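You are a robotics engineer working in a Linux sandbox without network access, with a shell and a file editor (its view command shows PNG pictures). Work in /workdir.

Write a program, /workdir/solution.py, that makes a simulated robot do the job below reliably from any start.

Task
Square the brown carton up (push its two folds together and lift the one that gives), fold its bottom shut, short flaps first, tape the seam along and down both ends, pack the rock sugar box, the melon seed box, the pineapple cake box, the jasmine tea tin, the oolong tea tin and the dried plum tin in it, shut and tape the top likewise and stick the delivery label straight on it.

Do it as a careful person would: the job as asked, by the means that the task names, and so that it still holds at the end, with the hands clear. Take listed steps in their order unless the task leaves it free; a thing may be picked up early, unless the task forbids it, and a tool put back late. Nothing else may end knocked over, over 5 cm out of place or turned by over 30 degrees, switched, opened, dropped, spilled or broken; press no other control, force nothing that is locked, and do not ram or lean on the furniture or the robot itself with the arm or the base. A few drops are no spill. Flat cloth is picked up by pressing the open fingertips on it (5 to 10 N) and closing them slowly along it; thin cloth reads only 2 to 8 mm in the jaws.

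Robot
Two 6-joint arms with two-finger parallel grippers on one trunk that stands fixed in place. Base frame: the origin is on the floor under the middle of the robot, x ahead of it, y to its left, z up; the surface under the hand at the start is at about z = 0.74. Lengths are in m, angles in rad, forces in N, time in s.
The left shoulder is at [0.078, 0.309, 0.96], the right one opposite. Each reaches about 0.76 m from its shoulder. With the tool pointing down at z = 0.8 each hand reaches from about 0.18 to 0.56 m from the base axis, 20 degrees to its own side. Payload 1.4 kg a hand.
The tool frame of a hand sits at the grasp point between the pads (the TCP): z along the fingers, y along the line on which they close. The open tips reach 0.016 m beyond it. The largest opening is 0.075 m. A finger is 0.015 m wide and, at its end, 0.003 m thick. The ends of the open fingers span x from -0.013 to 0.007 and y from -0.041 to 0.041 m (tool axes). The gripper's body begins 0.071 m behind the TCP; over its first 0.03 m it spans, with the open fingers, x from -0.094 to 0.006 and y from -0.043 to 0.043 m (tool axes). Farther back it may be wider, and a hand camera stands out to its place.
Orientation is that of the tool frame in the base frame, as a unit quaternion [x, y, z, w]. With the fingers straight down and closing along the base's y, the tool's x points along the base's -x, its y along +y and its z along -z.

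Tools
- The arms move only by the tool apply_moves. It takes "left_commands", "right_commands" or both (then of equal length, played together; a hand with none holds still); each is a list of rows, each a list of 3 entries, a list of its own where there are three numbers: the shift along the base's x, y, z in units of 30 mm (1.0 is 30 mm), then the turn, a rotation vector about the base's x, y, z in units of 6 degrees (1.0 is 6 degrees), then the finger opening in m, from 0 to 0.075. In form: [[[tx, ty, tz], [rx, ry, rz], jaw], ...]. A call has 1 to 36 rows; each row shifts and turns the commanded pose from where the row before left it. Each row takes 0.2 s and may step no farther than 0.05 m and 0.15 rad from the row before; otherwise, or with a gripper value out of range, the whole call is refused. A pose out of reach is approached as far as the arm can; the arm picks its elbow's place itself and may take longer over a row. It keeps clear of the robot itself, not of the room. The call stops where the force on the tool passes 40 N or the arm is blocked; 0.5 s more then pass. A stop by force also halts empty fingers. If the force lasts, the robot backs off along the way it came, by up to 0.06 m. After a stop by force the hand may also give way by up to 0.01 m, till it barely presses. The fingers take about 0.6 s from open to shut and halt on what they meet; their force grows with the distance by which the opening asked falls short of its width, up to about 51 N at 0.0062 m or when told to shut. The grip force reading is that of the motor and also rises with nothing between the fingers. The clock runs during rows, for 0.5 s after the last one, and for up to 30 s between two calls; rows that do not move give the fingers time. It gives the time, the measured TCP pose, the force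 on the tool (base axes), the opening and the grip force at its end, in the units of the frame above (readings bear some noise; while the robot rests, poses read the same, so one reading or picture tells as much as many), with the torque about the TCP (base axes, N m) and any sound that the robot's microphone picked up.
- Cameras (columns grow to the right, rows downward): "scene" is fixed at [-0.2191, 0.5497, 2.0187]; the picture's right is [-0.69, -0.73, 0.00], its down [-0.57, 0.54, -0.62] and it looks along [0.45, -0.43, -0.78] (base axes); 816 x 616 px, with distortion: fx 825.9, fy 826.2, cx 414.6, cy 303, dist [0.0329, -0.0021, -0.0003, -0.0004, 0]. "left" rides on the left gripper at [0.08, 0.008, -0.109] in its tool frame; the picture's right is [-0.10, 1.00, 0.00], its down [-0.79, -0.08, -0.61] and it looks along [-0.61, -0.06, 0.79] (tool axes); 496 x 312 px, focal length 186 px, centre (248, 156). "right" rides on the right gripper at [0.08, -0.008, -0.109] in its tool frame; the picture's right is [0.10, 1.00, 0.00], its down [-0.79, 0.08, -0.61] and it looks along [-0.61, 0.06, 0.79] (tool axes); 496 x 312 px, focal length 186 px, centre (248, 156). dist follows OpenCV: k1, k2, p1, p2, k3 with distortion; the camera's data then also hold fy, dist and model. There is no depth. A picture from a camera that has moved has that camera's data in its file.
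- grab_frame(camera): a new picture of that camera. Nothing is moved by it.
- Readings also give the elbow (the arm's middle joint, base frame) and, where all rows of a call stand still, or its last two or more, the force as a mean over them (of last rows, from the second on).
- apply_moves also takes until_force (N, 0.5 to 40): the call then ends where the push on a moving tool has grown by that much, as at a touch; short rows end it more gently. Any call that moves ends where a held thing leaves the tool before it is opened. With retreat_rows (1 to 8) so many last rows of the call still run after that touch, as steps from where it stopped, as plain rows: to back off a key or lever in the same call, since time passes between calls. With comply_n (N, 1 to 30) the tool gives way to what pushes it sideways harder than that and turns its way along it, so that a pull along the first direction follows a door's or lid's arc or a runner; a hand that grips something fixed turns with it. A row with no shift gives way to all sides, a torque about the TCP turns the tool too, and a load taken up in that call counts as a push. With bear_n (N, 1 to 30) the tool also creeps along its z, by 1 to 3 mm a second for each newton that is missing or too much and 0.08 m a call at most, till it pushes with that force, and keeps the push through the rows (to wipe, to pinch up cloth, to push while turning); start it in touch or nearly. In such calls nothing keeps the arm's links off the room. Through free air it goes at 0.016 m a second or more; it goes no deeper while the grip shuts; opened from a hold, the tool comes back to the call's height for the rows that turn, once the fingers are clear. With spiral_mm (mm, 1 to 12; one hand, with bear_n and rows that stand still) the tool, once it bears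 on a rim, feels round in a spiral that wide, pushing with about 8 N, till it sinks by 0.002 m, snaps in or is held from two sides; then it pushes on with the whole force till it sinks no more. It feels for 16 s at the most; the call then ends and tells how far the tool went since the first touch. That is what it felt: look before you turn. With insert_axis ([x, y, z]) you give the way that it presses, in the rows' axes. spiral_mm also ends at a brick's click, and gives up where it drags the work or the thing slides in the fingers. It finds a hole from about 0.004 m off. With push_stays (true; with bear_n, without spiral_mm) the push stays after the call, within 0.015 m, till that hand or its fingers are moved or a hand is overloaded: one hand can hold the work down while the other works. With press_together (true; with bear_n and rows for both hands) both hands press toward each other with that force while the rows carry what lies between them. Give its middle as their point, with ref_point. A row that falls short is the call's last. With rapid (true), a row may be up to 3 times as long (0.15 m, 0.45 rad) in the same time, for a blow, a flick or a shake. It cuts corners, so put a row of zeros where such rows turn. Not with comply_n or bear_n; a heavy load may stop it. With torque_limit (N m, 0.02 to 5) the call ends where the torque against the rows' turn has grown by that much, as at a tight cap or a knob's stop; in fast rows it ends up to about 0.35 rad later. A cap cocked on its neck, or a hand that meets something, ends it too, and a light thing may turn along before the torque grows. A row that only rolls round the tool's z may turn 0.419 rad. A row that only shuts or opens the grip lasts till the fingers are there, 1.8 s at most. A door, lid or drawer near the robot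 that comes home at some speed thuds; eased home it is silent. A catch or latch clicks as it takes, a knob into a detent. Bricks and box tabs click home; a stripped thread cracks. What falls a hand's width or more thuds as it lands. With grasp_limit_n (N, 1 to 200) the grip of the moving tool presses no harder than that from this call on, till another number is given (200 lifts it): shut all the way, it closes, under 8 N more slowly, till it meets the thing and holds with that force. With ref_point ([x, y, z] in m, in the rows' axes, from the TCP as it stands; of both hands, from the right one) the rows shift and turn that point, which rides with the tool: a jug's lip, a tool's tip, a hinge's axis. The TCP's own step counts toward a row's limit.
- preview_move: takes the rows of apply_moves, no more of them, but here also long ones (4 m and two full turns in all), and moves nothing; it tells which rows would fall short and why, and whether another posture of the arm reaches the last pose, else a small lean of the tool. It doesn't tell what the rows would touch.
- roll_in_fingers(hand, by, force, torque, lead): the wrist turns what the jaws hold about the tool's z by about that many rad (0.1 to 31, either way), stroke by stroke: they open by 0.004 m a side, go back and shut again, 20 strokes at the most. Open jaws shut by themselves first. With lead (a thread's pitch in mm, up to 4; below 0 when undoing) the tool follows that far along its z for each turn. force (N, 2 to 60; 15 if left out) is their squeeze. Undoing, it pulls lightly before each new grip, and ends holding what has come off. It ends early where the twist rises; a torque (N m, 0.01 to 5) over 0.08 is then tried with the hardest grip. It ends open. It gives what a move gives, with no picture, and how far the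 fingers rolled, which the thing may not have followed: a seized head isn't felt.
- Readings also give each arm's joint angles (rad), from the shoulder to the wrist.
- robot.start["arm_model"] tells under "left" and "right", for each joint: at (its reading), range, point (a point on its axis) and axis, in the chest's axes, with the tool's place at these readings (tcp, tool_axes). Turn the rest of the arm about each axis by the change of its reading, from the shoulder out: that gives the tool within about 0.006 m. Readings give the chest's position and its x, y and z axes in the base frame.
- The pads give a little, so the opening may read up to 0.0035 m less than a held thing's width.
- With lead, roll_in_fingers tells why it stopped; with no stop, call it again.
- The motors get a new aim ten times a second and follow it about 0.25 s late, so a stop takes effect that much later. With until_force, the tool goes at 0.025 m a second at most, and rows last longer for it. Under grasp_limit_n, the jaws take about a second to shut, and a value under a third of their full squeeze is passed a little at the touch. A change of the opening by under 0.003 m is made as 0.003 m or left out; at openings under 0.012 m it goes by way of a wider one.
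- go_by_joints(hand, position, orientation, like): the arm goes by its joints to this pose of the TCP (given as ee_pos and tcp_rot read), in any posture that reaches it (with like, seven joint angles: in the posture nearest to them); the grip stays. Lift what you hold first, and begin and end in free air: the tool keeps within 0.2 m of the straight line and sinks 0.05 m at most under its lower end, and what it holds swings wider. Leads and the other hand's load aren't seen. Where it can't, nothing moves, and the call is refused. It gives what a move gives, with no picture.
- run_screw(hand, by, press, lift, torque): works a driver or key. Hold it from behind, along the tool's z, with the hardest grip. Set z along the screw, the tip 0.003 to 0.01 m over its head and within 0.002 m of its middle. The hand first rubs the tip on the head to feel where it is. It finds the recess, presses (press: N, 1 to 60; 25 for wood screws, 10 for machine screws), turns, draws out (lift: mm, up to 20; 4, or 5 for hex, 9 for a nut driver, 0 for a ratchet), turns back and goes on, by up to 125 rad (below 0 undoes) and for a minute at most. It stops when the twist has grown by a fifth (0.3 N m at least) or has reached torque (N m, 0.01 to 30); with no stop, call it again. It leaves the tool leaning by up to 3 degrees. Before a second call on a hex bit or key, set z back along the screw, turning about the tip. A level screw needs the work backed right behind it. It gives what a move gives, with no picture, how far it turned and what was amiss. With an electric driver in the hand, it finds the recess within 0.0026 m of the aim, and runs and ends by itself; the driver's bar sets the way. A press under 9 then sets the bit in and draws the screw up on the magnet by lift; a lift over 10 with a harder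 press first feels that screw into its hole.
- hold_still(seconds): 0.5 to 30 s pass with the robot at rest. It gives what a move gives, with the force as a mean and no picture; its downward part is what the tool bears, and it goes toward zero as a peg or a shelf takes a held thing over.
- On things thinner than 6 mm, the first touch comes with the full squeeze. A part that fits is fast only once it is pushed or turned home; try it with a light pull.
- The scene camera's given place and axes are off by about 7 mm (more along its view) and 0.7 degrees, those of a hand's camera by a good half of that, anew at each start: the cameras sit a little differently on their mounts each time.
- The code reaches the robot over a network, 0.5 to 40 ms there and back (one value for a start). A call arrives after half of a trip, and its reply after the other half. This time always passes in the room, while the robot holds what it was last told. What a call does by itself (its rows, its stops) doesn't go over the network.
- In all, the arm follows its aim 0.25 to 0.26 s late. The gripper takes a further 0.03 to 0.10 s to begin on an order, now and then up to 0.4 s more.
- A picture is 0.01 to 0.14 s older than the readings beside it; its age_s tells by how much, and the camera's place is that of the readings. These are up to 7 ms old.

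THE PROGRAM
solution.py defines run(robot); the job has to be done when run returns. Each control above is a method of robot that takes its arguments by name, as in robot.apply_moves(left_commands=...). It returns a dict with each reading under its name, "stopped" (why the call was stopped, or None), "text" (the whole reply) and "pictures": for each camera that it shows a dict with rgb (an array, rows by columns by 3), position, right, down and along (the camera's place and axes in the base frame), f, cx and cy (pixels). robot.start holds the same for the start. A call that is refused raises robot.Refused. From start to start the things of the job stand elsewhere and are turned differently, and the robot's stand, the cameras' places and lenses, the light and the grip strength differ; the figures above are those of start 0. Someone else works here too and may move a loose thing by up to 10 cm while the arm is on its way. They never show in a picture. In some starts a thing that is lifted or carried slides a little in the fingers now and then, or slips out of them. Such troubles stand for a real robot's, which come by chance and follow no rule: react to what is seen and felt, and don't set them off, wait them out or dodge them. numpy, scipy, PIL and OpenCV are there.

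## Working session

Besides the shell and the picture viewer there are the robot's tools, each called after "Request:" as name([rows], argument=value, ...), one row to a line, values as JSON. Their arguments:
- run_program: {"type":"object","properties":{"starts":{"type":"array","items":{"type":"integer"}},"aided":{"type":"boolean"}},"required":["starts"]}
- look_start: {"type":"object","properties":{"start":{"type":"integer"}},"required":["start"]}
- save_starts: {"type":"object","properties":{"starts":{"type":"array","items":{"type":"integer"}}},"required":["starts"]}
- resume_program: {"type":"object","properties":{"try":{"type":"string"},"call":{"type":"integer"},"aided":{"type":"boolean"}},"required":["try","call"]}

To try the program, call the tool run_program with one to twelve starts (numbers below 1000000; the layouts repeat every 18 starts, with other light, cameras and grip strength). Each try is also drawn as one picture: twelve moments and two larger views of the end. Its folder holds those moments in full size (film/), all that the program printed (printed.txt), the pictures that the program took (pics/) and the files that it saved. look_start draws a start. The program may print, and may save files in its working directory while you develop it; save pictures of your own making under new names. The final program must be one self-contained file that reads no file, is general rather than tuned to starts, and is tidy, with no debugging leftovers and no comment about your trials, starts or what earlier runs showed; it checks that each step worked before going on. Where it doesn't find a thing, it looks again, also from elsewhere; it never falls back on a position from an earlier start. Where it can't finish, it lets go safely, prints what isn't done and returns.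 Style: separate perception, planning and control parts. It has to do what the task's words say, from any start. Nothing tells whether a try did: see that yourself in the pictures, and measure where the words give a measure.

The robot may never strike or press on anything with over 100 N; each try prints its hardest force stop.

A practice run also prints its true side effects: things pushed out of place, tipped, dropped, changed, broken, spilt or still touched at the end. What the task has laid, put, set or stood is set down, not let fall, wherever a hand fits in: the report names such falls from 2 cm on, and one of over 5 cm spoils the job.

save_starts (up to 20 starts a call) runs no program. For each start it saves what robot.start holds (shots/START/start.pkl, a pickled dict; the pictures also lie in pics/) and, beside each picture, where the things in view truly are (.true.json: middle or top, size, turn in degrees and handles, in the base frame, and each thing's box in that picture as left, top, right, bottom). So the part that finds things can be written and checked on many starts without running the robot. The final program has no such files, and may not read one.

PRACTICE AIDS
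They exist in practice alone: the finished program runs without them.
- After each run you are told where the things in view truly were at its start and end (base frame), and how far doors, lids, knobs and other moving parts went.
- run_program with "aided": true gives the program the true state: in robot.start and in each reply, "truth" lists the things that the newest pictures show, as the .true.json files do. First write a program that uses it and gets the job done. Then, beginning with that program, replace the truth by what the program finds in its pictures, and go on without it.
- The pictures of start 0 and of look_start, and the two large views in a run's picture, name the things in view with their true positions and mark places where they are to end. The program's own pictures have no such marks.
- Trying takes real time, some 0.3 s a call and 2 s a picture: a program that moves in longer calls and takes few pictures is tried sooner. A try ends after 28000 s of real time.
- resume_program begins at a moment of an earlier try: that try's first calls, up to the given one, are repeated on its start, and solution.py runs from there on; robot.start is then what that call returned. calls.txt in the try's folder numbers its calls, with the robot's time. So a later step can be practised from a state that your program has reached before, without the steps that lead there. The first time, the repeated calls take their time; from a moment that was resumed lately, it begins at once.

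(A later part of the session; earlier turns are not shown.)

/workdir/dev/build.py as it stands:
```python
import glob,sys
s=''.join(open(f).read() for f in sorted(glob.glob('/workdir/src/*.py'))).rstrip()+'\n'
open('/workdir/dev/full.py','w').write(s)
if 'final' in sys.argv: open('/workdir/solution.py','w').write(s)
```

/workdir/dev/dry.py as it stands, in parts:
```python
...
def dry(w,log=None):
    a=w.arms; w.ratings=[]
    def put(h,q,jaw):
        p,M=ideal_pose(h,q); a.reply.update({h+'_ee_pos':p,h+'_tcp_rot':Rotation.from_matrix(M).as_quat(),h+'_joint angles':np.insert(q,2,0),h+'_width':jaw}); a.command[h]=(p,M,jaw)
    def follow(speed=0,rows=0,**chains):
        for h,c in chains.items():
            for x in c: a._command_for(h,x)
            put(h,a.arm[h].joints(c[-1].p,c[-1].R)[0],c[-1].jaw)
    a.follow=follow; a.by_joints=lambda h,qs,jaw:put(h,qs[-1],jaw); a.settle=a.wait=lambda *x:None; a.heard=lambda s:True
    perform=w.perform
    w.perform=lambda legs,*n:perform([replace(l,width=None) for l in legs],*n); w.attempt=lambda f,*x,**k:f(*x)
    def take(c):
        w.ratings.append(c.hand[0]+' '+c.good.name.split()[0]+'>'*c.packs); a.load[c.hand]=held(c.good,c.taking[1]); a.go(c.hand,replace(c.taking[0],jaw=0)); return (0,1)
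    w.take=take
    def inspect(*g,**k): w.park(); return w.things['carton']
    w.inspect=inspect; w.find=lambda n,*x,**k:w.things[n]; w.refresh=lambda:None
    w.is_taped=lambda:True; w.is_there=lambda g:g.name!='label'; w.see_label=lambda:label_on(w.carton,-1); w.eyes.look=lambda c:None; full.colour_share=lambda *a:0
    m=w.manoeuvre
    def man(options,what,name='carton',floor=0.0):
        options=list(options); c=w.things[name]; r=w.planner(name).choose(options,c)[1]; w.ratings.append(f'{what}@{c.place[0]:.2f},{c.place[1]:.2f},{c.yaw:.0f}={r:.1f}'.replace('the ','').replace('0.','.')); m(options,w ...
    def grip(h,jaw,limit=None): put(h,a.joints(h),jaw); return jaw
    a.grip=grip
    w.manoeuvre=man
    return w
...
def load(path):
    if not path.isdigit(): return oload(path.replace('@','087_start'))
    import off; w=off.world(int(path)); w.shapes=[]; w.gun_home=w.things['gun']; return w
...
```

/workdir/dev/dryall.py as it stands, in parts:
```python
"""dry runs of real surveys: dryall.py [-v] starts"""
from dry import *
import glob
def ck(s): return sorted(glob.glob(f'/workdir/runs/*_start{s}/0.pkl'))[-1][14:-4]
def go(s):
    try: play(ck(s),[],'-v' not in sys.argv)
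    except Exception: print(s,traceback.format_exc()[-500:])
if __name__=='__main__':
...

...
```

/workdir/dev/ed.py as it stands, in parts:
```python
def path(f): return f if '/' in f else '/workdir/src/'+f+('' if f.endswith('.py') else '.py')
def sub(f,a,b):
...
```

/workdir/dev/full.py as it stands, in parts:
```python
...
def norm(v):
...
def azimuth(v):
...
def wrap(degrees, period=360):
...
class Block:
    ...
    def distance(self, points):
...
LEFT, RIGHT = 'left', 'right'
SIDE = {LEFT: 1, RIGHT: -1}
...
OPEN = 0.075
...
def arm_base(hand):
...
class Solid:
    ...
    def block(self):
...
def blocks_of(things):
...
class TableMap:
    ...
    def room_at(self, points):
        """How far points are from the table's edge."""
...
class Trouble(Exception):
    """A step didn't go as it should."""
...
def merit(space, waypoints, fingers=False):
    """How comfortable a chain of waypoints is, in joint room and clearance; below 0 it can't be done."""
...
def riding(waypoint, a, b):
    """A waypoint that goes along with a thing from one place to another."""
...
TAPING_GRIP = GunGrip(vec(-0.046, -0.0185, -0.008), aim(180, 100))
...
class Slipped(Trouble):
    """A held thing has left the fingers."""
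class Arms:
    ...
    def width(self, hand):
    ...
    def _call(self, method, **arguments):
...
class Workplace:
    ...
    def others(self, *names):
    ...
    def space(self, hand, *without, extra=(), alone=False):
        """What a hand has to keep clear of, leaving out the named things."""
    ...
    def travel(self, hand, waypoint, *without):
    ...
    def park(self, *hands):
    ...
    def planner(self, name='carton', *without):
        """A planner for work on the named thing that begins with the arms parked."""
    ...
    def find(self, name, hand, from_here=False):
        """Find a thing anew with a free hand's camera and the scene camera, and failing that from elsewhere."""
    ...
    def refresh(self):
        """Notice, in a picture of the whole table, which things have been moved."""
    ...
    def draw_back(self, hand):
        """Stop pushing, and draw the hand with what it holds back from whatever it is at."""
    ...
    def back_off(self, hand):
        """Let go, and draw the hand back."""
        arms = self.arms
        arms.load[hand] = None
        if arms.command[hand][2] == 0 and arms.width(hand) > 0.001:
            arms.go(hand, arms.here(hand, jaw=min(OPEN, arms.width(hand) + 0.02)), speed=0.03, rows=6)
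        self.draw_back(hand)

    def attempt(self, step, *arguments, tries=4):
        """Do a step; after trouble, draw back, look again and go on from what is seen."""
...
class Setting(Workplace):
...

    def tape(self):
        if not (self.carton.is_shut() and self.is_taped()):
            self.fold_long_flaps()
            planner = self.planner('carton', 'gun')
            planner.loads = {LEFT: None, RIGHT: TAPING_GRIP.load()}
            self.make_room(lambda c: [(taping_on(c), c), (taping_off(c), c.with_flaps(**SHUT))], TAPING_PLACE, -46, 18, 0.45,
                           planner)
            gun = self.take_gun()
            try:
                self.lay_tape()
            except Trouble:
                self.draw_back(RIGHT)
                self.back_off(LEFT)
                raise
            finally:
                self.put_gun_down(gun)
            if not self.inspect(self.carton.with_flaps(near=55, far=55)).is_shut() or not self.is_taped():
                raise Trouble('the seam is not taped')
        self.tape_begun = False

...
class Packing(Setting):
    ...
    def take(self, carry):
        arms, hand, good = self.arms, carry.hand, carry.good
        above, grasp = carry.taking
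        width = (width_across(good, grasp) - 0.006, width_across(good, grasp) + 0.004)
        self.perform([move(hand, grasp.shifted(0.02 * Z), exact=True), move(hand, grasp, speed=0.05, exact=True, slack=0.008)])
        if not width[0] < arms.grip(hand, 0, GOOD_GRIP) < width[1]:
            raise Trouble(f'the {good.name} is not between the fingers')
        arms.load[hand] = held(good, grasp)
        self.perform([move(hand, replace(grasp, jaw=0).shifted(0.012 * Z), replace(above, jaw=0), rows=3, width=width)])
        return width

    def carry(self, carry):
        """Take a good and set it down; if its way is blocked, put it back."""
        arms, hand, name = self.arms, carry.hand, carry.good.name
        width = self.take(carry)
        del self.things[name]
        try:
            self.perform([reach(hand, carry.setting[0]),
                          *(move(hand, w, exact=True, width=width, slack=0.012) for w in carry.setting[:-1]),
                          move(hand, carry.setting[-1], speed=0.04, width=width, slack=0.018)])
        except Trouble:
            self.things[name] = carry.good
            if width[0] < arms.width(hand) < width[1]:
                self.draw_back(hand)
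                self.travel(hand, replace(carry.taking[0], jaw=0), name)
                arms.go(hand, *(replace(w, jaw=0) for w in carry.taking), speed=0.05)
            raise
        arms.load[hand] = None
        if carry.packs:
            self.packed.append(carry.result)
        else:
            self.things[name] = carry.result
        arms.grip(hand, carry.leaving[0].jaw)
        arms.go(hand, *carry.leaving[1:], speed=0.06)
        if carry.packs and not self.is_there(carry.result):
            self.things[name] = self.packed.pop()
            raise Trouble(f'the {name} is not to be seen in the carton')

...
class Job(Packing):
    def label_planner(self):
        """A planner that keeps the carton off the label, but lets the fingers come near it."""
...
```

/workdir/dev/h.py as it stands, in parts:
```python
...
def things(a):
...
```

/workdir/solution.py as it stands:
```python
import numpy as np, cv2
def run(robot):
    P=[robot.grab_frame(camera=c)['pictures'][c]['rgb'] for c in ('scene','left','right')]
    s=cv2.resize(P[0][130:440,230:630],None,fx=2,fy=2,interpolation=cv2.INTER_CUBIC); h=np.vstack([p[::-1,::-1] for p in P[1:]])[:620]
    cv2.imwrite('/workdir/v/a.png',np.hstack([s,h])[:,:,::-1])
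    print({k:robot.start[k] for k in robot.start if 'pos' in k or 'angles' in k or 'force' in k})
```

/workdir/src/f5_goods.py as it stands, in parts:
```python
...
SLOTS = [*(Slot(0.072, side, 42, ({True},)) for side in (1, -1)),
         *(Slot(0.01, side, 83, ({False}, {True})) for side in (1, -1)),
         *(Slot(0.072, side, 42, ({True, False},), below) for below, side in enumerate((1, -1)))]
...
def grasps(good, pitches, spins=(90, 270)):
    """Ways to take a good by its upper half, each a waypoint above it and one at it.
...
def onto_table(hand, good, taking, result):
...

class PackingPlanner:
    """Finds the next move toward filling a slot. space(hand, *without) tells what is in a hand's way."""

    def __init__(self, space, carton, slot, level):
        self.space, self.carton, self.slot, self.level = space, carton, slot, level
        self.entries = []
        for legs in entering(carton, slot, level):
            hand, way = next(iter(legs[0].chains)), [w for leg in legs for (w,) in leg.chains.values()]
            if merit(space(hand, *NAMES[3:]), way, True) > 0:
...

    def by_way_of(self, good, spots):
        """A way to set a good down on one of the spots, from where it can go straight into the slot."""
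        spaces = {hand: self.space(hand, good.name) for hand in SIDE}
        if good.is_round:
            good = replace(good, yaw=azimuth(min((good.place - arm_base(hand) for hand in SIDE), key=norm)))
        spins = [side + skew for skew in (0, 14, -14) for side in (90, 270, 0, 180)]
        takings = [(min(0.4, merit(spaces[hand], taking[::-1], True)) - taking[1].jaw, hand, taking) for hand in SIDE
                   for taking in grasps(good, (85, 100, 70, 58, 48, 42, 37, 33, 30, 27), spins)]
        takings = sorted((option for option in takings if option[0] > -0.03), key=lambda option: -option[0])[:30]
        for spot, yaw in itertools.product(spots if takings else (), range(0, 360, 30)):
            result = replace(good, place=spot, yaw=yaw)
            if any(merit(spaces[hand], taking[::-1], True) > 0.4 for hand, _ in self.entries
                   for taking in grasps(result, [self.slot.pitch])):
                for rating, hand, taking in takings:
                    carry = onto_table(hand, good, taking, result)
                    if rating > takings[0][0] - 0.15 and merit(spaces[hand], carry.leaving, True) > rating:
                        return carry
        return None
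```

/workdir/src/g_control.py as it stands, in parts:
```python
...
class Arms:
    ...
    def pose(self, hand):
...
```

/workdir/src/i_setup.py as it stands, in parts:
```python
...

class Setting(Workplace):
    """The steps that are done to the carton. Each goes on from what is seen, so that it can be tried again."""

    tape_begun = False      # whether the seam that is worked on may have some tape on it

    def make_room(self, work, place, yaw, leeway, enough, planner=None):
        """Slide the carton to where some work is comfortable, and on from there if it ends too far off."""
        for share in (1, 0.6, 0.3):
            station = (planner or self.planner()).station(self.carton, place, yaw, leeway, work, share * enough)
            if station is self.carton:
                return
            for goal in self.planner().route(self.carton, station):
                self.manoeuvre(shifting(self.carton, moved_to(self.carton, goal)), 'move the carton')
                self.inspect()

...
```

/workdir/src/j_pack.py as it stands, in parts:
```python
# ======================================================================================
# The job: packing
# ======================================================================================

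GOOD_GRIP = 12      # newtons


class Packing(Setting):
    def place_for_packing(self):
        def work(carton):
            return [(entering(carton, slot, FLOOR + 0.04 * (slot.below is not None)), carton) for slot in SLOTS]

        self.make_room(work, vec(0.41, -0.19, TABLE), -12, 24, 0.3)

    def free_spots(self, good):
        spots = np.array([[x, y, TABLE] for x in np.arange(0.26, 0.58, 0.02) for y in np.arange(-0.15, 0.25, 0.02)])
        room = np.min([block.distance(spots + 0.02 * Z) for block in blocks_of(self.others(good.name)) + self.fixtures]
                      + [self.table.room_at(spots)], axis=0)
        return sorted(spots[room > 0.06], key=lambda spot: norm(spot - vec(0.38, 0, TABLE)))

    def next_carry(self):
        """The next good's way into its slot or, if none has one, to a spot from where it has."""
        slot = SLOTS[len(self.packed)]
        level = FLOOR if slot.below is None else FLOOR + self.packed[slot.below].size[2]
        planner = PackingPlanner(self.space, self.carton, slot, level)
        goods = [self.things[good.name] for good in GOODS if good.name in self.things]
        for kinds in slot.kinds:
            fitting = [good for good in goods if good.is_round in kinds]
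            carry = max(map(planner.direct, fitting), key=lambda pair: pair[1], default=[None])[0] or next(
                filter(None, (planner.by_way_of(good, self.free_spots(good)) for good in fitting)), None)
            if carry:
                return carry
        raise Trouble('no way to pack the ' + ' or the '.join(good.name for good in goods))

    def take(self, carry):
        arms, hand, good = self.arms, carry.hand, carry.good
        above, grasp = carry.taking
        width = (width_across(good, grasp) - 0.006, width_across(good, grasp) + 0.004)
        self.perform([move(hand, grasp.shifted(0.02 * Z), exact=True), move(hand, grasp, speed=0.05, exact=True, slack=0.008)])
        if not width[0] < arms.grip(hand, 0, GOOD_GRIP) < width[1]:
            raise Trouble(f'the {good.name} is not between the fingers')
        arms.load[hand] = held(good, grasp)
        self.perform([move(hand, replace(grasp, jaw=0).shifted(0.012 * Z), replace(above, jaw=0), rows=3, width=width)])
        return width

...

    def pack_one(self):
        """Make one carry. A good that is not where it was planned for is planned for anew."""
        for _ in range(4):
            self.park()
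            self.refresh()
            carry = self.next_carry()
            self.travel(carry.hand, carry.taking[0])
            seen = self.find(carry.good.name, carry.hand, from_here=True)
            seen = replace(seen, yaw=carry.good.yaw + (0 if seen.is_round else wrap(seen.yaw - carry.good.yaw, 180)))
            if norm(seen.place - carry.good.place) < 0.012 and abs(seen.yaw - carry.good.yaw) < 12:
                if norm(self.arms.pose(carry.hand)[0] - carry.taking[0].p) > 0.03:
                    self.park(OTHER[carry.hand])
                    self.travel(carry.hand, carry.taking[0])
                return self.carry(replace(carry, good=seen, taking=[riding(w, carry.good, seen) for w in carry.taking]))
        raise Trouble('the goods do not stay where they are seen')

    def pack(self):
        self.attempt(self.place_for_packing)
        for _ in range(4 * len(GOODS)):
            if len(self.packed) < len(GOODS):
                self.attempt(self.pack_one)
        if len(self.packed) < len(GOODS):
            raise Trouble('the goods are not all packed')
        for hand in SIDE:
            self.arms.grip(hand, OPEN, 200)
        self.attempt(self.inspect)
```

```bash
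cd /workdir && cat dev/ed.py && python3 - <<'EOF'
import sys; sys.path.insert(0,'dev')
import re
p='src/f5_goods.py'; s=open(p).read()
i=s.index("    def by_way_of(self, good, spots):")
s=s[:i]+'''    def by_way_of(self, good, spots):
        """A way to set a good down on one of the spots, from where it can go straight into the slot."""
        spaces = {hand: self.space(hand, good.name) for hand in SIDE}
        return carrying(spaces, good, spots,
                        lambda result: any(is_handy(spaces[hand], result, self.slot.pitch) for hand, _ in self.entries))


def off_the_work(place):
    """How far a good at a place is outside the part of the table where the carton is worked on."""
    return max(place[1] - np.interp(place[0], (0.32, 0.38), (0.11, 0.055)), place[0] - 0.59)


def clearing(spaces, good, spots):
    """A way to set a good down out of the way, and if possible where the right hand can take it for packing."""
    spots = [spot for spot in spots if off_the_work(spot) > 0.025]
    pitch = SLOTS[0 if good.is_round else 2].pitch
    return (carrying(spaces, good, spots, lambda result: is_handy(spaces[RIGHT], result, pitch))
            or carrying(spaces, good, spots, lambda result: True))

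'''
s=s.replace('''class PackingPlanner:''','''def is_handy(space, good, pitch):
    return any(merit(space, taking[::-1], True) > 0.4 for taking in grasps(good, [pitch]))


def carrying(spaces, good, spots, suits):
    """A way to carry a good to the first of the spots where it then stands as suits; None if there is none."""
    if good.is_round:
        good = replace(good, yaw=azimuth(min((good.place - arm_base(hand) for hand in SIDE), key=norm)))
    spins = [side + skew for skew in (0, 14, -14) for side in (90, 270, 0, 180)]
    takings = [(min(0.4, merit(spaces[hand], taking[::-1], True)) - taking[1].jaw, hand, taking) for hand in SIDE
               for taking in grasps(good, (85, 100, 70, 58, 48, 42, 37, 33, 30, 27), spins)]
    least = max(-0.03, max(option[0] for option in takings) - 0.15)
    takings = sorted((option for option in takings if option[0] > least), key=lambda option: -option[0])[:30]
    for spot in spots if takings else ():
        results = [replace(good, place=spot, yaw=yaw) for yaw in range(0, 360, 30)]
        for result in results * suits(results[0]) if good.is_round else filter(suits, results):
            for rating, hand, taking in takings:
                carry = onto_table(hand, good, taking, result)
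                if merit(spaces[hand], carry.leaving, True) > rating:
                    return carry
    return None


class PackingPlanner:''')
open(p,'w').write(s)

s=open('src/j_pack.py').read()
take=s[s.index("    def take(self, carry):"):s.index("    def pack_one(self):")]
open('src/h_work2.py','w').write('''# ======================================================================================
# The job: carrying goods
# ======================================================================================

GOOD_GRIP = 12      # newtons


class Carrying(Workplace):
    def loose_goods(self):
        return [self.things[good.name] for good in GOODS if good.name in self.things]

    def free_spots(self, good, near, gap):
        spots = np.array([[x, y, TABLE] for x in np.arange(0.26, 0.62, 0.02) for y in np.arange(-0.15, 0.3, 0.02)])
        room = np.min([block.distance(spots + 0.02 * Z) for block in blocks_of(self.others(good.name)) + self.fixtures], axis=0)
        return sorted(spots[(room > gap) & (self.table.room_at(spots) > 0.05)], key=lambda spot: norm(spot - near))

'''+take+'''    def make_carry(self, plan):
        """Make the carry that plan() gives, if any. A good that is not where it was planned for is planned for anew."""
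        for _ in range(4):
            self.park()
            self.refresh()
            carry = plan()
            if carry is None:
                return False
            self.travel(carry.hand, carry.taking[0])
            seen = self.find(carry.good.name, carry.hand, from_here=True)
            seen = replace(seen, yaw=carry.good.yaw + (0 if seen.is_round else wrap(seen.yaw - carry.good.yaw, 180)))
            if norm(seen.place - carry.good.place) < 0.012 and abs(seen.yaw - carry.good.yaw) < 12:
                if norm(self.arms.pose(carry.hand)[0] - carry.taking[0].p) > 0.03:
                    self.park(OTHER[carry.hand])
                    self.travel(carry.hand, carry.taking[0])
                self.carry(replace(carry, good=seen, taking=[riding(w, carry.good, seen) for w in carry.taking]))
                return True
        raise Trouble('the goods do not stay where they are seen')

    def next_clearing(self):
        for good in sorted(self.loose_goods(), key=lambda good: off_the_work(good.place)):
            if off_the_work(good.place) < 0:
                spaces = {hand: self.space(hand, good.name) for hand in SIDE}
                carry = clearing(spaces, good, self.free_spots(good, vec(0.42, 0.16, TABLE), 0.05))
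                if carry:
                    return carry
        return None

    def clear_space(self):
        """Set the goods aside that stand where the carton is to be worked on."""
        for _ in range(2 * len(self.loose_goods())):
            if not self.attempt(self.make_carry, self.next_clearing):
                return


''')
a=s.index("GOOD_GRIP"); b=s.index("class Packing")
s=s[:a]+s[b:]
s=s[:s.index("    def free_spots")]+s[s.index("    def next_carry"):s.index("    def take(self")]+s[s.index("    def pack(self)"):]
s=s.replace("        goods = [self.things[good.name] for good in GOODS if good.name in self.things]\n","        goods = self.loose_goods()\n")
s=s.replace("next(\n                filter(None, (planner.by_way_of(good, self.free_spots(good)) for good in fitting)), None)","next(\n                filter(None, (planner.by_way_of(good, self.free_spots(good, vec(0.38, 0, TABLE), 0.06)) for good in fitting)), None)")
s=s.replace("self.attempt(self.pack_one)","self.attempt(self.make_carry, self.next_carry)")
open('src/j_pack.py','w').write(s)
s=open('src/i_setup.py').read()
s=s.replace("class Setting(Workplace)","class Setting(Carrying)").replace('''        for share in (1, 0.6, 0.3):
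            station''','''        self.clear_space()
        for share in (1, 0.6, 0.3):
            station''')
open('src/i_setup.py','w').write(s)
EOF
grep -n "planner" src/i_setup.py src/k_job.py | head -20; cat src/g_control.py | sed -n 1,201p
```

```text
def path(f): return f if '/' in f else '/workdir/src/'+f+('' if f.endswith('.py') else '.py')
def sub(f,a,b):
    f=path(f)
    s=open(f).read(); assert s.count(a)==1,(f,s.count(a),a[:60]); open(f,'w').write(s.replace(a,b))
def cut(f,a,z,b):
    """replace from the start of a up to the start of z (end of file if z is None)"""
    f=path(f)
    s=open(f).read(); assert s.count(a)==1,(f,s.count(a),a[:60]); i=s.index(a); j=len(s) if z is None else s.index(z,i+1); open(f,'w').write(s[:i]+b+s[j:])
src/i_setup.py:14:    def make_room(self, work, place, yaw, leeway, enough, planner=None):
src/i_setup.py:18:            station = (planner or self.planner()).station(self.carton, place, yaw, leeway, work, share * enough)
src/i_setup.py:21:            for goal in self.planner().route(self.carton, station):
src/i_setup.py:76:        staging = gun_staging(self.planner('gun'), self.find('gun', RIGHT))
src/i_setup.py:120:            planner = self.planner('carton', 'gun')
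src/i_setup.py:121:            planner.loads = {LEFT: None, RIGHT: TAPING_GRIP.load()}
src/i_setup.py:123:                           planner)
src/k_job.py:6:    def label_planner(self):
src/k_job.py:7:        """A planner that keeps the carton off the label, but lets the fingers come near it."""
src/k_job.py:8:        planner, feeder = self.planner(), self.things['feeder']
src/k_job.py:9:        planner.blocks = blocks_of([*self.others('carton', 'feeder'), replace(feeder, loaded=False)]) + self.fixtures
src/k_job.py:10:        return planner
src/k_job.py:19:            if self.planner('feeder', 'carton').choose(taking_label(feeder, hand, roll), feeder, 0.15)[0]:
src/k_job.py:22:                                   self.label_planner())
src/k_job.py:34:        legs, _ = self.planner().choose(laying_label(self.carton, feeder, hand, roll), self.carton, -0.5)
# ======================================================================================
# Control
# ======================================================================================

class Slipped(Trouble):
    """A held thing has left the fingers."""


class Arms:
    """Moves the two arms through waypoints and keeps the newest readings."""

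    def __init__(self, robot):
        self.robot = robot
        self.reply = robot.start
        self.arm = {hand: Arm(hand) for hand in SIDE}
        self.load = {hand: None for hand in SIDE}
        self.command = {hand: (*self.read_pose(hand), self.width(hand)) for hand in SIDE}
        self.sounds = []

    # ---- readings

    def read_pose(self, hand):
        return vec(*self.reply[hand + '_ee_pos']), Rotation.from_quat(self.reply[hand + '_tcp_rot']).as_matrix()

    def pose(self, hand):
        return self.arm[hand].pose(self.joints(hand))

    def tip(self, hand):
        p, R = self.pose(hand)
        return p + R @ TIP

    def joints(self, hand):
        return np.delete(vec(*self.reply[hand + '_joint angles']), 2)

    def width(self, hand):
        return self.reply[hand + '_width']

    def force(self, hand):
        """The force that the tool exerts, beyond carrying its load."""
        felt = vec(*self.reply.get(hand + '_mean force', self.reply[hand + '_ft_force']))
        return -felt - (self.load[hand].weight * Z if self.load[hand] else 0)

    def balls(self, hand):
        return self.arm[hand].balls(self.joints(hand), self.width(hand), self.load[hand])

    def here(self, hand, **changes):
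        return replace(Waypoint(*self.pose(hand), self.command[hand][2]), **changes)

    def picture(self, camera):
        reply = self.robot.grab_frame(camera=camera)
        self.reply = {**self.reply, **reply}
        return reply['pictures'][camera]

    def heard(self, sound):
        """Whether this sound came since the last time of asking."""
        found = any(sound in line for line in self.sounds)
        self.sounds = [line for line in self.sounds if sound not in line]
        return found

    # ---- rows

    def _call(self, method, **arguments):
        try:
            self.reply = getattr(self.robot, method)(**arguments)
        except self.robot.Refused as refusal:
            raise Trouble(f'move refused: {refusal}') from None
        self.sounds += [line for line in self.reply['text'].split('\n') if 'heard' in line]
        return self.reply

    def _play(self, paths):
        """Send commanded poses (p, R, jaw), one a row; the shorter path waits at its end."""
        length = max(map(len, paths.values()))
        paths = {hand: path + path[-1:] * (length - len(path)) for hand, path in paths.items()}
        for first in range(0, length, 36):
            commands = {}
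            for hand, path in paths.items():
                part = [self.command[hand]] + path[first:first + 36]
                commands[hand + '_commands'] = [
                    [((b[0] - a[0]) / 0.03).tolist(), (np.degrees(to_rotvec(b[1] @ a[1].T)) / 6).tolist(),
                     float(np.clip(b[2], 0, OPEN))] for a, b in zip(part, part[1:])]
            reply = self._call('apply_moves', **commands)
            for hand, path in paths.items():
                self.command[hand] = path[min(first + 36, length) - 1]
            if reply['stopped'] or 'out of reach' in reply['text']:
                for hand in SIDE if reply['stopped'] else paths:
                    self.command[hand] = (*self.read_pose(hand), self.command[hand][2])
                why = reply['stopped'] or next(line for line in reply['text'].split('\n') if 'out of reach' in line)
                raise (Slipped if 'left the tool' in why else Trouble)(why.split(';')[0])

    def _command_for(self, hand, waypoint):
        q, room = self.arm[hand].aims(waypoint, self.load[hand])
        if room < -0.08:
            raise Trouble(f'a pose is out of reach of the {hand} arm')
        return (*ideal_pose(hand, np.clip(q, JOINT_MIN + 0.01, JOINT_MAX - 0.01)), waypoint.jaw)

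    @staticmethod
    def _rows_needed(a, b, speed):
        return max(norm(b[0] - a[0]) / min(0.2 * speed, 0.045),
                   norm(to_rotvec(b[1] @ a[1].T)) / min(0.8 * speed, 0.135))

    # ---- moves

    def follow(self, speed=0.1, rows=1, **chains):
        """Take one hand, or both in step, along straight lines through their waypoints."""
        last = dict(self.command)
        paths = {hand: [] for hand in chains}
        for i in range(max(map(len, chains.values()))):
            goals = {hand: self._command_for(hand, chain[min(i, len(chain) - 1)]) for hand, chain in chains.items()}
            count = max(rows, *(math.ceil(self._rows_needed(last[hand], goals[hand], speed)) for hand in chains))
            for hand, (p, R, jaw) in goals.items():
                p0, R0, jaw0 = last[hand]
                w = to_rotvec(R @ R0.T)
                paths[hand] += [(p0 + (p - p0) * t, from_rotvec(w * t) @ R0, jaw)
                                for t in np.arange(1, count + 1) / count]
                last[hand] = (p, R, jaw)
        self._play(paths)

    def go(self, hand, *waypoints, speed=0.1, rows=1):
        self.follow(speed, rows, **{hand: waypoints})

    def by_joints(self, hand, postures, jaw, speed=0.22):
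        """Move through joint postures, evenly in the joints between them."""
        path, last = [], self.command[hand]
        for a, b in zip(postures, postures[1:]):
            t = 0.0
            while t < 1:
                step = 1 - t
                while True:
                    command = self._command_for(hand, Waypoint(*self.arm[hand].pose(a + (b - a) * (t + step)), jaw))
                    if self._rows_needed(last, command, speed) <= 1 or step < 1e-3:
                        break
                    step *= 0.8
                path.append(command)
                last, t = command, t + step + 1e-9
        self._play({hand: path})

    def settle(self, goals, level=False):
        """Take out what friction leaves of the hands' errors; hands that slide a thing keep their pressure on it."""
        for _ in range(3 + level):
            shifts = {hand: goal.p - self.pose(hand)[0] for hand, goal in goals.items()}
            spins = {hand: to_rotvec(goal.R @ self.pose(hand)[1].T) for hand, goal in goals.items()}
            if level:
                spread = unit(goals[LEFT].p - goals[RIGHT].p) if len(goals) == 2 else NONE
                squeeze = sum(SIDE[hand] * shifts[hand] for hand in goals) @ spread / 2 * spread
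                shifts = {hand: at_height(shifts[hand] - SIDE[hand] * squeeze, 0) for hand in goals}
                spins = {hand: spins[hand] * Z * (len(goals) == 1) for hand in goals}
            shift, spin = (max(map(norm, errors.values())) for errors in (shifts, spins))
            if shift < 0.002 + 0.001 * level and spin < 0.02 or shift > 0.03 or spin > 0.13:
                return
            self._play({hand: [(self.command[hand][0] + 0.8 * shifts[hand], from_rotvec(0.8 * spins[hand]) @ self.command[hand][1],
                                self.command[hand][2])] for hand in goals})

    def grip(self, hand, jaw, limit=None):
        """Open or shut the fingers where they are; returns the opening reached."""
        if limit is not None:
            self._call('apply_moves', grasp_limit_n=limit,
                       **{hand + '_commands': [[[0, 0, 0], [0, 0, 0], self.command[hand][2]]]})
        self._play({hand: [(*self.command[hand][:2], jaw)] * 3})
        return self.width(hand)

    def relax(self, *hands):
        """Stop pushing, without moving."""
        self.follow(0.15, 2, **{hand: [self.here(hand)] for hand in hands})

    def wait(self, seconds):
        self._call('hold_still', seconds=seconds)


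class Eyes:
    """Takes pictures, balances their colours and marks where the robot stands in them."""

    def __init__(self, arms):
        self.arms = arms
        self.calibration = Calibration()
        self.gains = {camera: [] for camera in (LEFT, RIGHT, SCENE)}

    def adopt(self, calibration):
        self.calibration, self.arms.arm = calibration, calibration.arm

    def shoot(self, camera):
        arms = self.arms
        shot = Shot(camera, View.of(arms.picture(camera)), None if camera == SCENE else arms.joints(camera))
        view = self.calibration.view(shot)
        for hand in SIDE:
            if hand == camera:
                view.hide_own_hand(*arms.pose(hand), arms.width(hand))
            else:
                view.hide_balls(arms.balls(hand))
        for part in (HEAD, MAST, TRUNK):
            view.hide(part.corners(), 4)
        gains = table_gains(view)
        if gains is not None and len(self.gains[camera]) < 9:
            self.gains[camera].append(gains)
        if self.gains[camera]:
            view.rgb *= np.median(self.gains[camera], axis=0)
        return shot

    def look(self, camera):
        return self.calibration.view(self.shoot(camera))
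```

```bash
cd /workdir && export OMP_NUM_THREADS=1 && git log --oneline 2>/dev/null | head -3; python3 - <<'EOF'
import sys; sys.path.insert(0,'dev')
from ed import *
sub('g_control','''    def grip(self, hand, jaw, limit=None):
        """Open or shut the fingers where they are; returns the opening reached."""
        if limit is not None:
            self._call('apply_moves', grasp_limit_n=limit,
                       **{hand + '_commands': [[[0, 0, 0], [0, 0, 0], self.command[hand][2]]]})
        self._play''','''    def limit_grip(self, hand, force=FULL_GRIP):
        if force != self.grip_limit[hand]:
            self._call('apply_moves', grasp_limit_n=force, **{hand + '_commands': [[[0, 0, 0], [0, 0, 0], self.command[hand][2]]]})
            self.grip_limit[hand] = force

    def grip(self, hand, jaw):
        """Open or shut the fingers where they are; returns the opening reached."""
        self._play''')
sub('g_control',"        self.sounds = []\n\n","        self.grip_limit = dict.fromkeys(SIDE, FULL_GRIP)\n        self.sounds = []\n\n")
sub('g_control',"class Slipped(Trouble):","FULL_GRIP = 200     # this limit lifts the limit on the grip\n\n\nclass Slipped(Trouble):")
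sub('h_work2',"        if not width[0] < arms.grip(hand, 0, GOOD_GRIP) < width[1]:","        arms.limit_grip(hand, GOOD_GRIP)\n        if not width[0] < arms.grip(hand, 0) < width[1]:")
sub('h_work2',"        arms.go(hand, *carry.leaving[1:], speed=0.06)\n","        arms.go(hand, *carry.leaving[1:], speed=0.06)\n        arms.limit_grip(hand)\n")
sub('h_work',"speed=0.03, rows=6)\n        self.draw_back(hand)\n","speed=0.03, rows=6)\n        self.draw_back(hand)\n        arms.limit_grip(hand)\n")
sub('j_pack',"        for hand in SIDE:\n            self.arms.grip(hand, OPEN, 200)\n","")
sub('i_setup',"(planner or self.planner()).station","(planner or self.planner)().station")
sub('i_setup','''            planner = self.planner('carton', 'gun')
            planner.loads = {LEFT: None, RIGHT: TAPING_GRIP.load()}
''','')
sub('i_setup',"0.45,\n                           planner)","0.45,\n                           self.taping_planner)")
sub('i_setup',"    def tape(self):",'''    def taping_planner(self):
        planner = self.planner('carton', 'gun')
        planner.loads = {LEFT: None, RIGHT: TAPING_GRIP.load()}
        return planner

    def tape(self):''')
sub('k_job',"self.label_planner())","self.label_planner)")
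sub('/workdir/dev/dry.py',"    a.grip=grip\n","    a.grip=grip; a.limit_grip=lambda *x:None\n")
EOF
grep -n "grip(" src/*.py | grep -v "def " ; python3 dev/build.py; cd dev; time timeout 570 python3 dryall.py -v 52 50 48 38 22 26 2>&1 | cut -c1-1500
```

```text
src/h_work.py:171:        arms.limit_grip(hand)
src/h_work2.py:22:        arms.limit_grip(hand, GOOD_GRIP)
src/h_work2.py:23:        if not width[0] < arms.grip(hand, 0) < width[1]:
src/h_work2.py:50:        arms.grip(hand, carry.leaving[0].jaw)
src/h_work2.py:52:        arms.limit_grip(hand)
110_start52/0 l jasmine; l melon; l oolong; move carton@.45,-.31,-83=1.0; square carton up@.39,-.25,-96=.5; roll carton@.40,-.18,-96=.5; fold right flap@.39,-.18,-96=.5; fold left flap@.39,-.18,-96=.3; fold far flap@.39,-.18,-96=.4; fold near flap@.39,-.18,-96=.4; move carton@.39,-.18,-96=.3; turn tape gun@.48,-.62,1=1.0; take tape gun@.48,-.62,11=.6; tape seam@.44,-.13,-42=.8; tape left end@.44,-.13,-42=.6; move carton@.44,-.13,-42=.4; roll carton@.38,-.13,-88=.5; move carton@.38,-.13,-88=.6; roll carton@.41,-.15,-88=.4; move carton@.39,-.15,-88=1.0; r jasmine>; r dried>; r rock>; l melon; r melon>; r oolong>; r pineapple; r pineapple>; move carton@.41,-.19,-12=1.0; fold right flap@.39,-.10,-88=1.0; fold left flap@.39,-.10,-88=1.0; move carton@.39,-.10,-88=1.0; fold far flap@.45,-.25,-55=.4; fold near flap@.45,-.25,-55=.4; move carton@.45,-.25,-55=.3; move carton@.41,-.16,-46=.5; take tape gun@.48,-.61,23=1.0; tape seam@.48,.00,-37=.8; tape left end@.48,.00,-37=.6; tape 62s =0; turn tape gun@.47,-.61,29=1.0; move carton@.48,.00,-37=.8; move carton@.44,.01,-78=1.0; take label@.63,-.21,-7=.8; rub label down@.39,.02,-118=.5 | n 45 cpu 94
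110_start48/0 move carton@.50,-.12,-85=1.0; square carton up@.42,-.16,-96=.7; roll carton@.43,-.09,-96=.5; fold right flap@.42,-.09,-96=.5; fold left flap@.42,-.09,-96=.8; move carton@.42,-.09,-96=.4; fold far flap@.44,-.22,-55=.4; fold near flap@.44,-.22,-55=.8; move carton@.44,-.22,-55=.5; turn tape gun@.60,-.47,3=1.0; take tape gun@.57,-.44,33=.5; tape seam@.44,-.13,-42=.8; tape left end@.44,-.13,-42=.6; move carton@.44,-.13,-42=.9; roll carton@.39,-.13,-88=.7; roll carton@.40,-.13,-88=.7; move carton@.38,-.14,-88=.8; l jasmine; r jasmine>; l oolong; r oolong>; l rock; r rock>; l melon; r melon>; r pineapple>; l dried; r dried>; move carton@.42,-.19,-12=.9; fold right flap@.39,-.10,-88=1.0; fold left flap@.39,-.10,-88=1.0; move carton@.39,-.10,-88=1.0; fold far flap@.47,-.18,-55=.4; fold near flap@.47,-.18,-55=.6; move carton@.47,-.18,-55=.5; take tape gun@.56,-.44,45=.5; tape seam@.48,-.04,-37=.8; tape left end@.48,-.04,-37=.6; tape 33s =0; turn tape gun@.56,-.44,45=.8; move carton@.48,-.04,-37=.5; take label@.74,.02,2=.2; rub label down@.41,.05,-104=.5 | n 43 cpu 81
110_start50/0 l jasmine; move carton@.35,-.30,-92=.8; square carton up@.41,-.28,-81=.1; move carton@.39,-.21,-81=.7; roll carton@.39,-.18,-88=.4; fold right flap@.39,-.18,-88=.5; fold left flap@.39,-.18,-88=.7; fold far flap@.39,-.18,-88=.3; fold near flap@.39,-.18,-88=.9; move carton@.39,-.18,-88=.4; move carton@.40,-.17,-67=.2; take tape gun@.36,-.55,3=.9; tape seam@.42,-.15,-46=.5; tape left end@.42,-.15,-46=.6; move carton@.42,-.15,-46=.5; move carton@.41,-.18,-67=.5; roll carton@.39,-.15,-88=.6; move carton@.38,-.15,-88=.5; roll carton@.41,-.15,-88=.5; move carton@.39,-.15,-88=.3; r oolong>; r dried>; r melon>; r rock>; r jasmine>; r pineapple>; move carton@.41,-.19,-12=.6; fold right flap@.39,-.10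,-88=1.0; fold left flap@.39,-.10,-88=1.0; move carton@.39,-.10,-88=.8; fold far flap@.48,-.22,-55=.5; fold near flap@.48,-.22,-55=.6; move carton@.48,-.22,-55=.7; take tape gun@.36,-.54,15=.9; tape seam@.42,-.12,-60=.6; tape left end@.42,-.12,-60=.3; tape 64s =0; move carton@.42,-.12,-60=.0; TROUBLE no way to move the carton in stick_label manoeuvre < make_room < place_for_label < lay_label | n 39 cpu 187
096_start38/0 l dried; l rock; move carton@.44,-.33,-69=1.0; square carton up@.36,-.18,-96=.5; move carton@.37,-.11,-96=.2; roll carton@.39,-.18,-93=.5; fold right flap@.39,-.18,-93=.5; fold left flap@.39,-.18,-93=.3; fold far flap@.39,-.18,-93=.4; fold near flap@.39,-.18,-93=.8; move carton@.39,-.18,-93=.6; turn tape gun@.49,-.62,29=1.0; take tape gun@.46,-.62,29=.8; tape seam@.44,-.13,-46=.6; tape left end@.44,-.13,-46=.5; move carton@.44,-.13,-46=.7; roll carton@.39,-.13,-88=.6; roll carton@.40,-.13,-88=.7; move carton@.38,-.14,-88=.6; r jasmine>; r dried>; l rock; r rock>; l melon; r melon>; r oolong>; r pineapple; r pineapple>; move carton@.41,-.19,-12=1.0; fold right flap@.39,-.10,-88=1.0; fold left flap@.39,-.10,-88=1.0; move carton@.39,-.10,-88=.8; fold far flap@.45,-.22,-55=.4; fold near flap@.45,-.22,-55=.5; move carton@.45,-.22,-55=.6; move carton@.44,-.17,-46=.5; take tape gun@.46,-.62,29=.8; tape seam@.48,.00,-37=.7; tape left end@.48,.00,-37=.6; tape 64s =0; turn tape gun@.46,-.62,29=1.0; move carton@.48,.00,-37=.9; move carton@.44,.01,-78=1.0; take label@.64,-.21,-5=.7; rub label down@.39,.02,-118=.5 | n 45 cpu 95
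080_start22/0 l dried; l jasmine; move carton@.50,-.36,-68=1.0; move carton@.45,-.35,-82=1.0; square carton up@.35,-.21,-96=.5; move carton@.35,-.14,-96=.5; move carton@.34,-.23,-92=.2; roll carton@.39,-.25,-88=.4; move carton@.39,-.26,-88=.6; fold right flap@.39,-.10,-88=.5; fold left flap@.39,-.10,-88=1.0; move carton@.39,-.10,-88=.2; fold far flap@.44,-.19,-55=.4; fold near flap@.44,-.19,-55=.6; move carton@.44,-.19,-55=.6; turn tape gun@.51,-.69,25=.9; take tape gun@.48,-.63,25=.7; tape seam@.41,-.16,-46=.7; tape left end@.41,-.16,-46=.5; move carton@.41,-.16,-46=.7; roll carton@.39,-.13,-88=.7; roll carton@.40,-.13,-88=.7; move carton@.38,-.14,-88=.5; r jasmine>; r oolong>; l rock; r rock>; r melon; r melon>; r dried>; l pineapple; r pineapple>; move carton@.41,-.19,-12=1.0; fold right flap@.39,-.10,-88=1.0; fold left flap@.39,-.10,-88=1.0; move carton@.39,-.10,-88=.7; fold far flap@.48,-.22,-55=.4; fold near flap@.48,-.22,-55=.5; move carton@.48,-.22,-55=.5; move carton@.43,-.10,-44=.5; take tape gun@.48,-.63,25=.7; tape seam@.50,.02,-32=.5; tape left end@.50,.02,-32=.8; tape 97s =0; turn tape gun@.48,-.63,25=.9; move carton@.50,.02,-32=.7; move carton@.41,.02,-75=1.0; take label@.65,-.18,20=1.0; rub label down@.39,.02,-118=.5 | n 49 cpu 148
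080_start26/0 l jasmine; move carton@.48,-.34,-75=.8; square carton up@.38,-.28,-91=.5; roll carton@.38,-.21,-91=.3; move carton@.37,-.21,-91=.8; fold right flap@.39,-.16,-88=.5; fold left flap@.39,-.16,-88=.7; fold far flap@.39,-.16,-88=.3; fold near flap@.39,-.16,-88=.7; move carton@.39,-.16,-88=.8; move carton@.40,-.19,-67=.4; turn tape gun@.45,-.67,-16=1.0; take tape gun@.45,-.67,4=.5; tape seam@.41,-.15,-46=.8; tape left end@.41,-.15,-46=.5; move carton@.41,-.15,-46=.4; move carton@.40,-.19,-67=.8; roll carton@.39,-.16,-88=.8; roll carton@.40,-.16,-88=.7; move carton@.38,-.17,-88=.4; r jasmine>; r oolong>; r melon>; r rock>; r dried>; r pineapple; r pineapple>; move carton@.41,-.19,-12=1.0; fold right flap@.39,-.10,-88=1.0; fold left flap@.39,-.10,-88=1.0; move carton@.39,-.10,-88=.7; fold far flap@.47,-.19,-55=.4; fold near flap@.47,-.19,-55=.5; move carton@.47,-.19,-55=.3; take tape gun@.45,-.66,16=.8; tape seam@.48,.02,-37=.5; tape left end@.48,.02,-37=.6; tape 83s =0; turn tape gun@.45,-.65,22=.9; move carton@.48,.02,-37=.9; move carton@.41,.02,-78=1.0; take label@.67,-.19,-31=1.0; rub label down@.39,.02,-118=.5 | n 43 cpu 126
real	6m39.687s
user	12m11.750s
sys	0m0.172s
```

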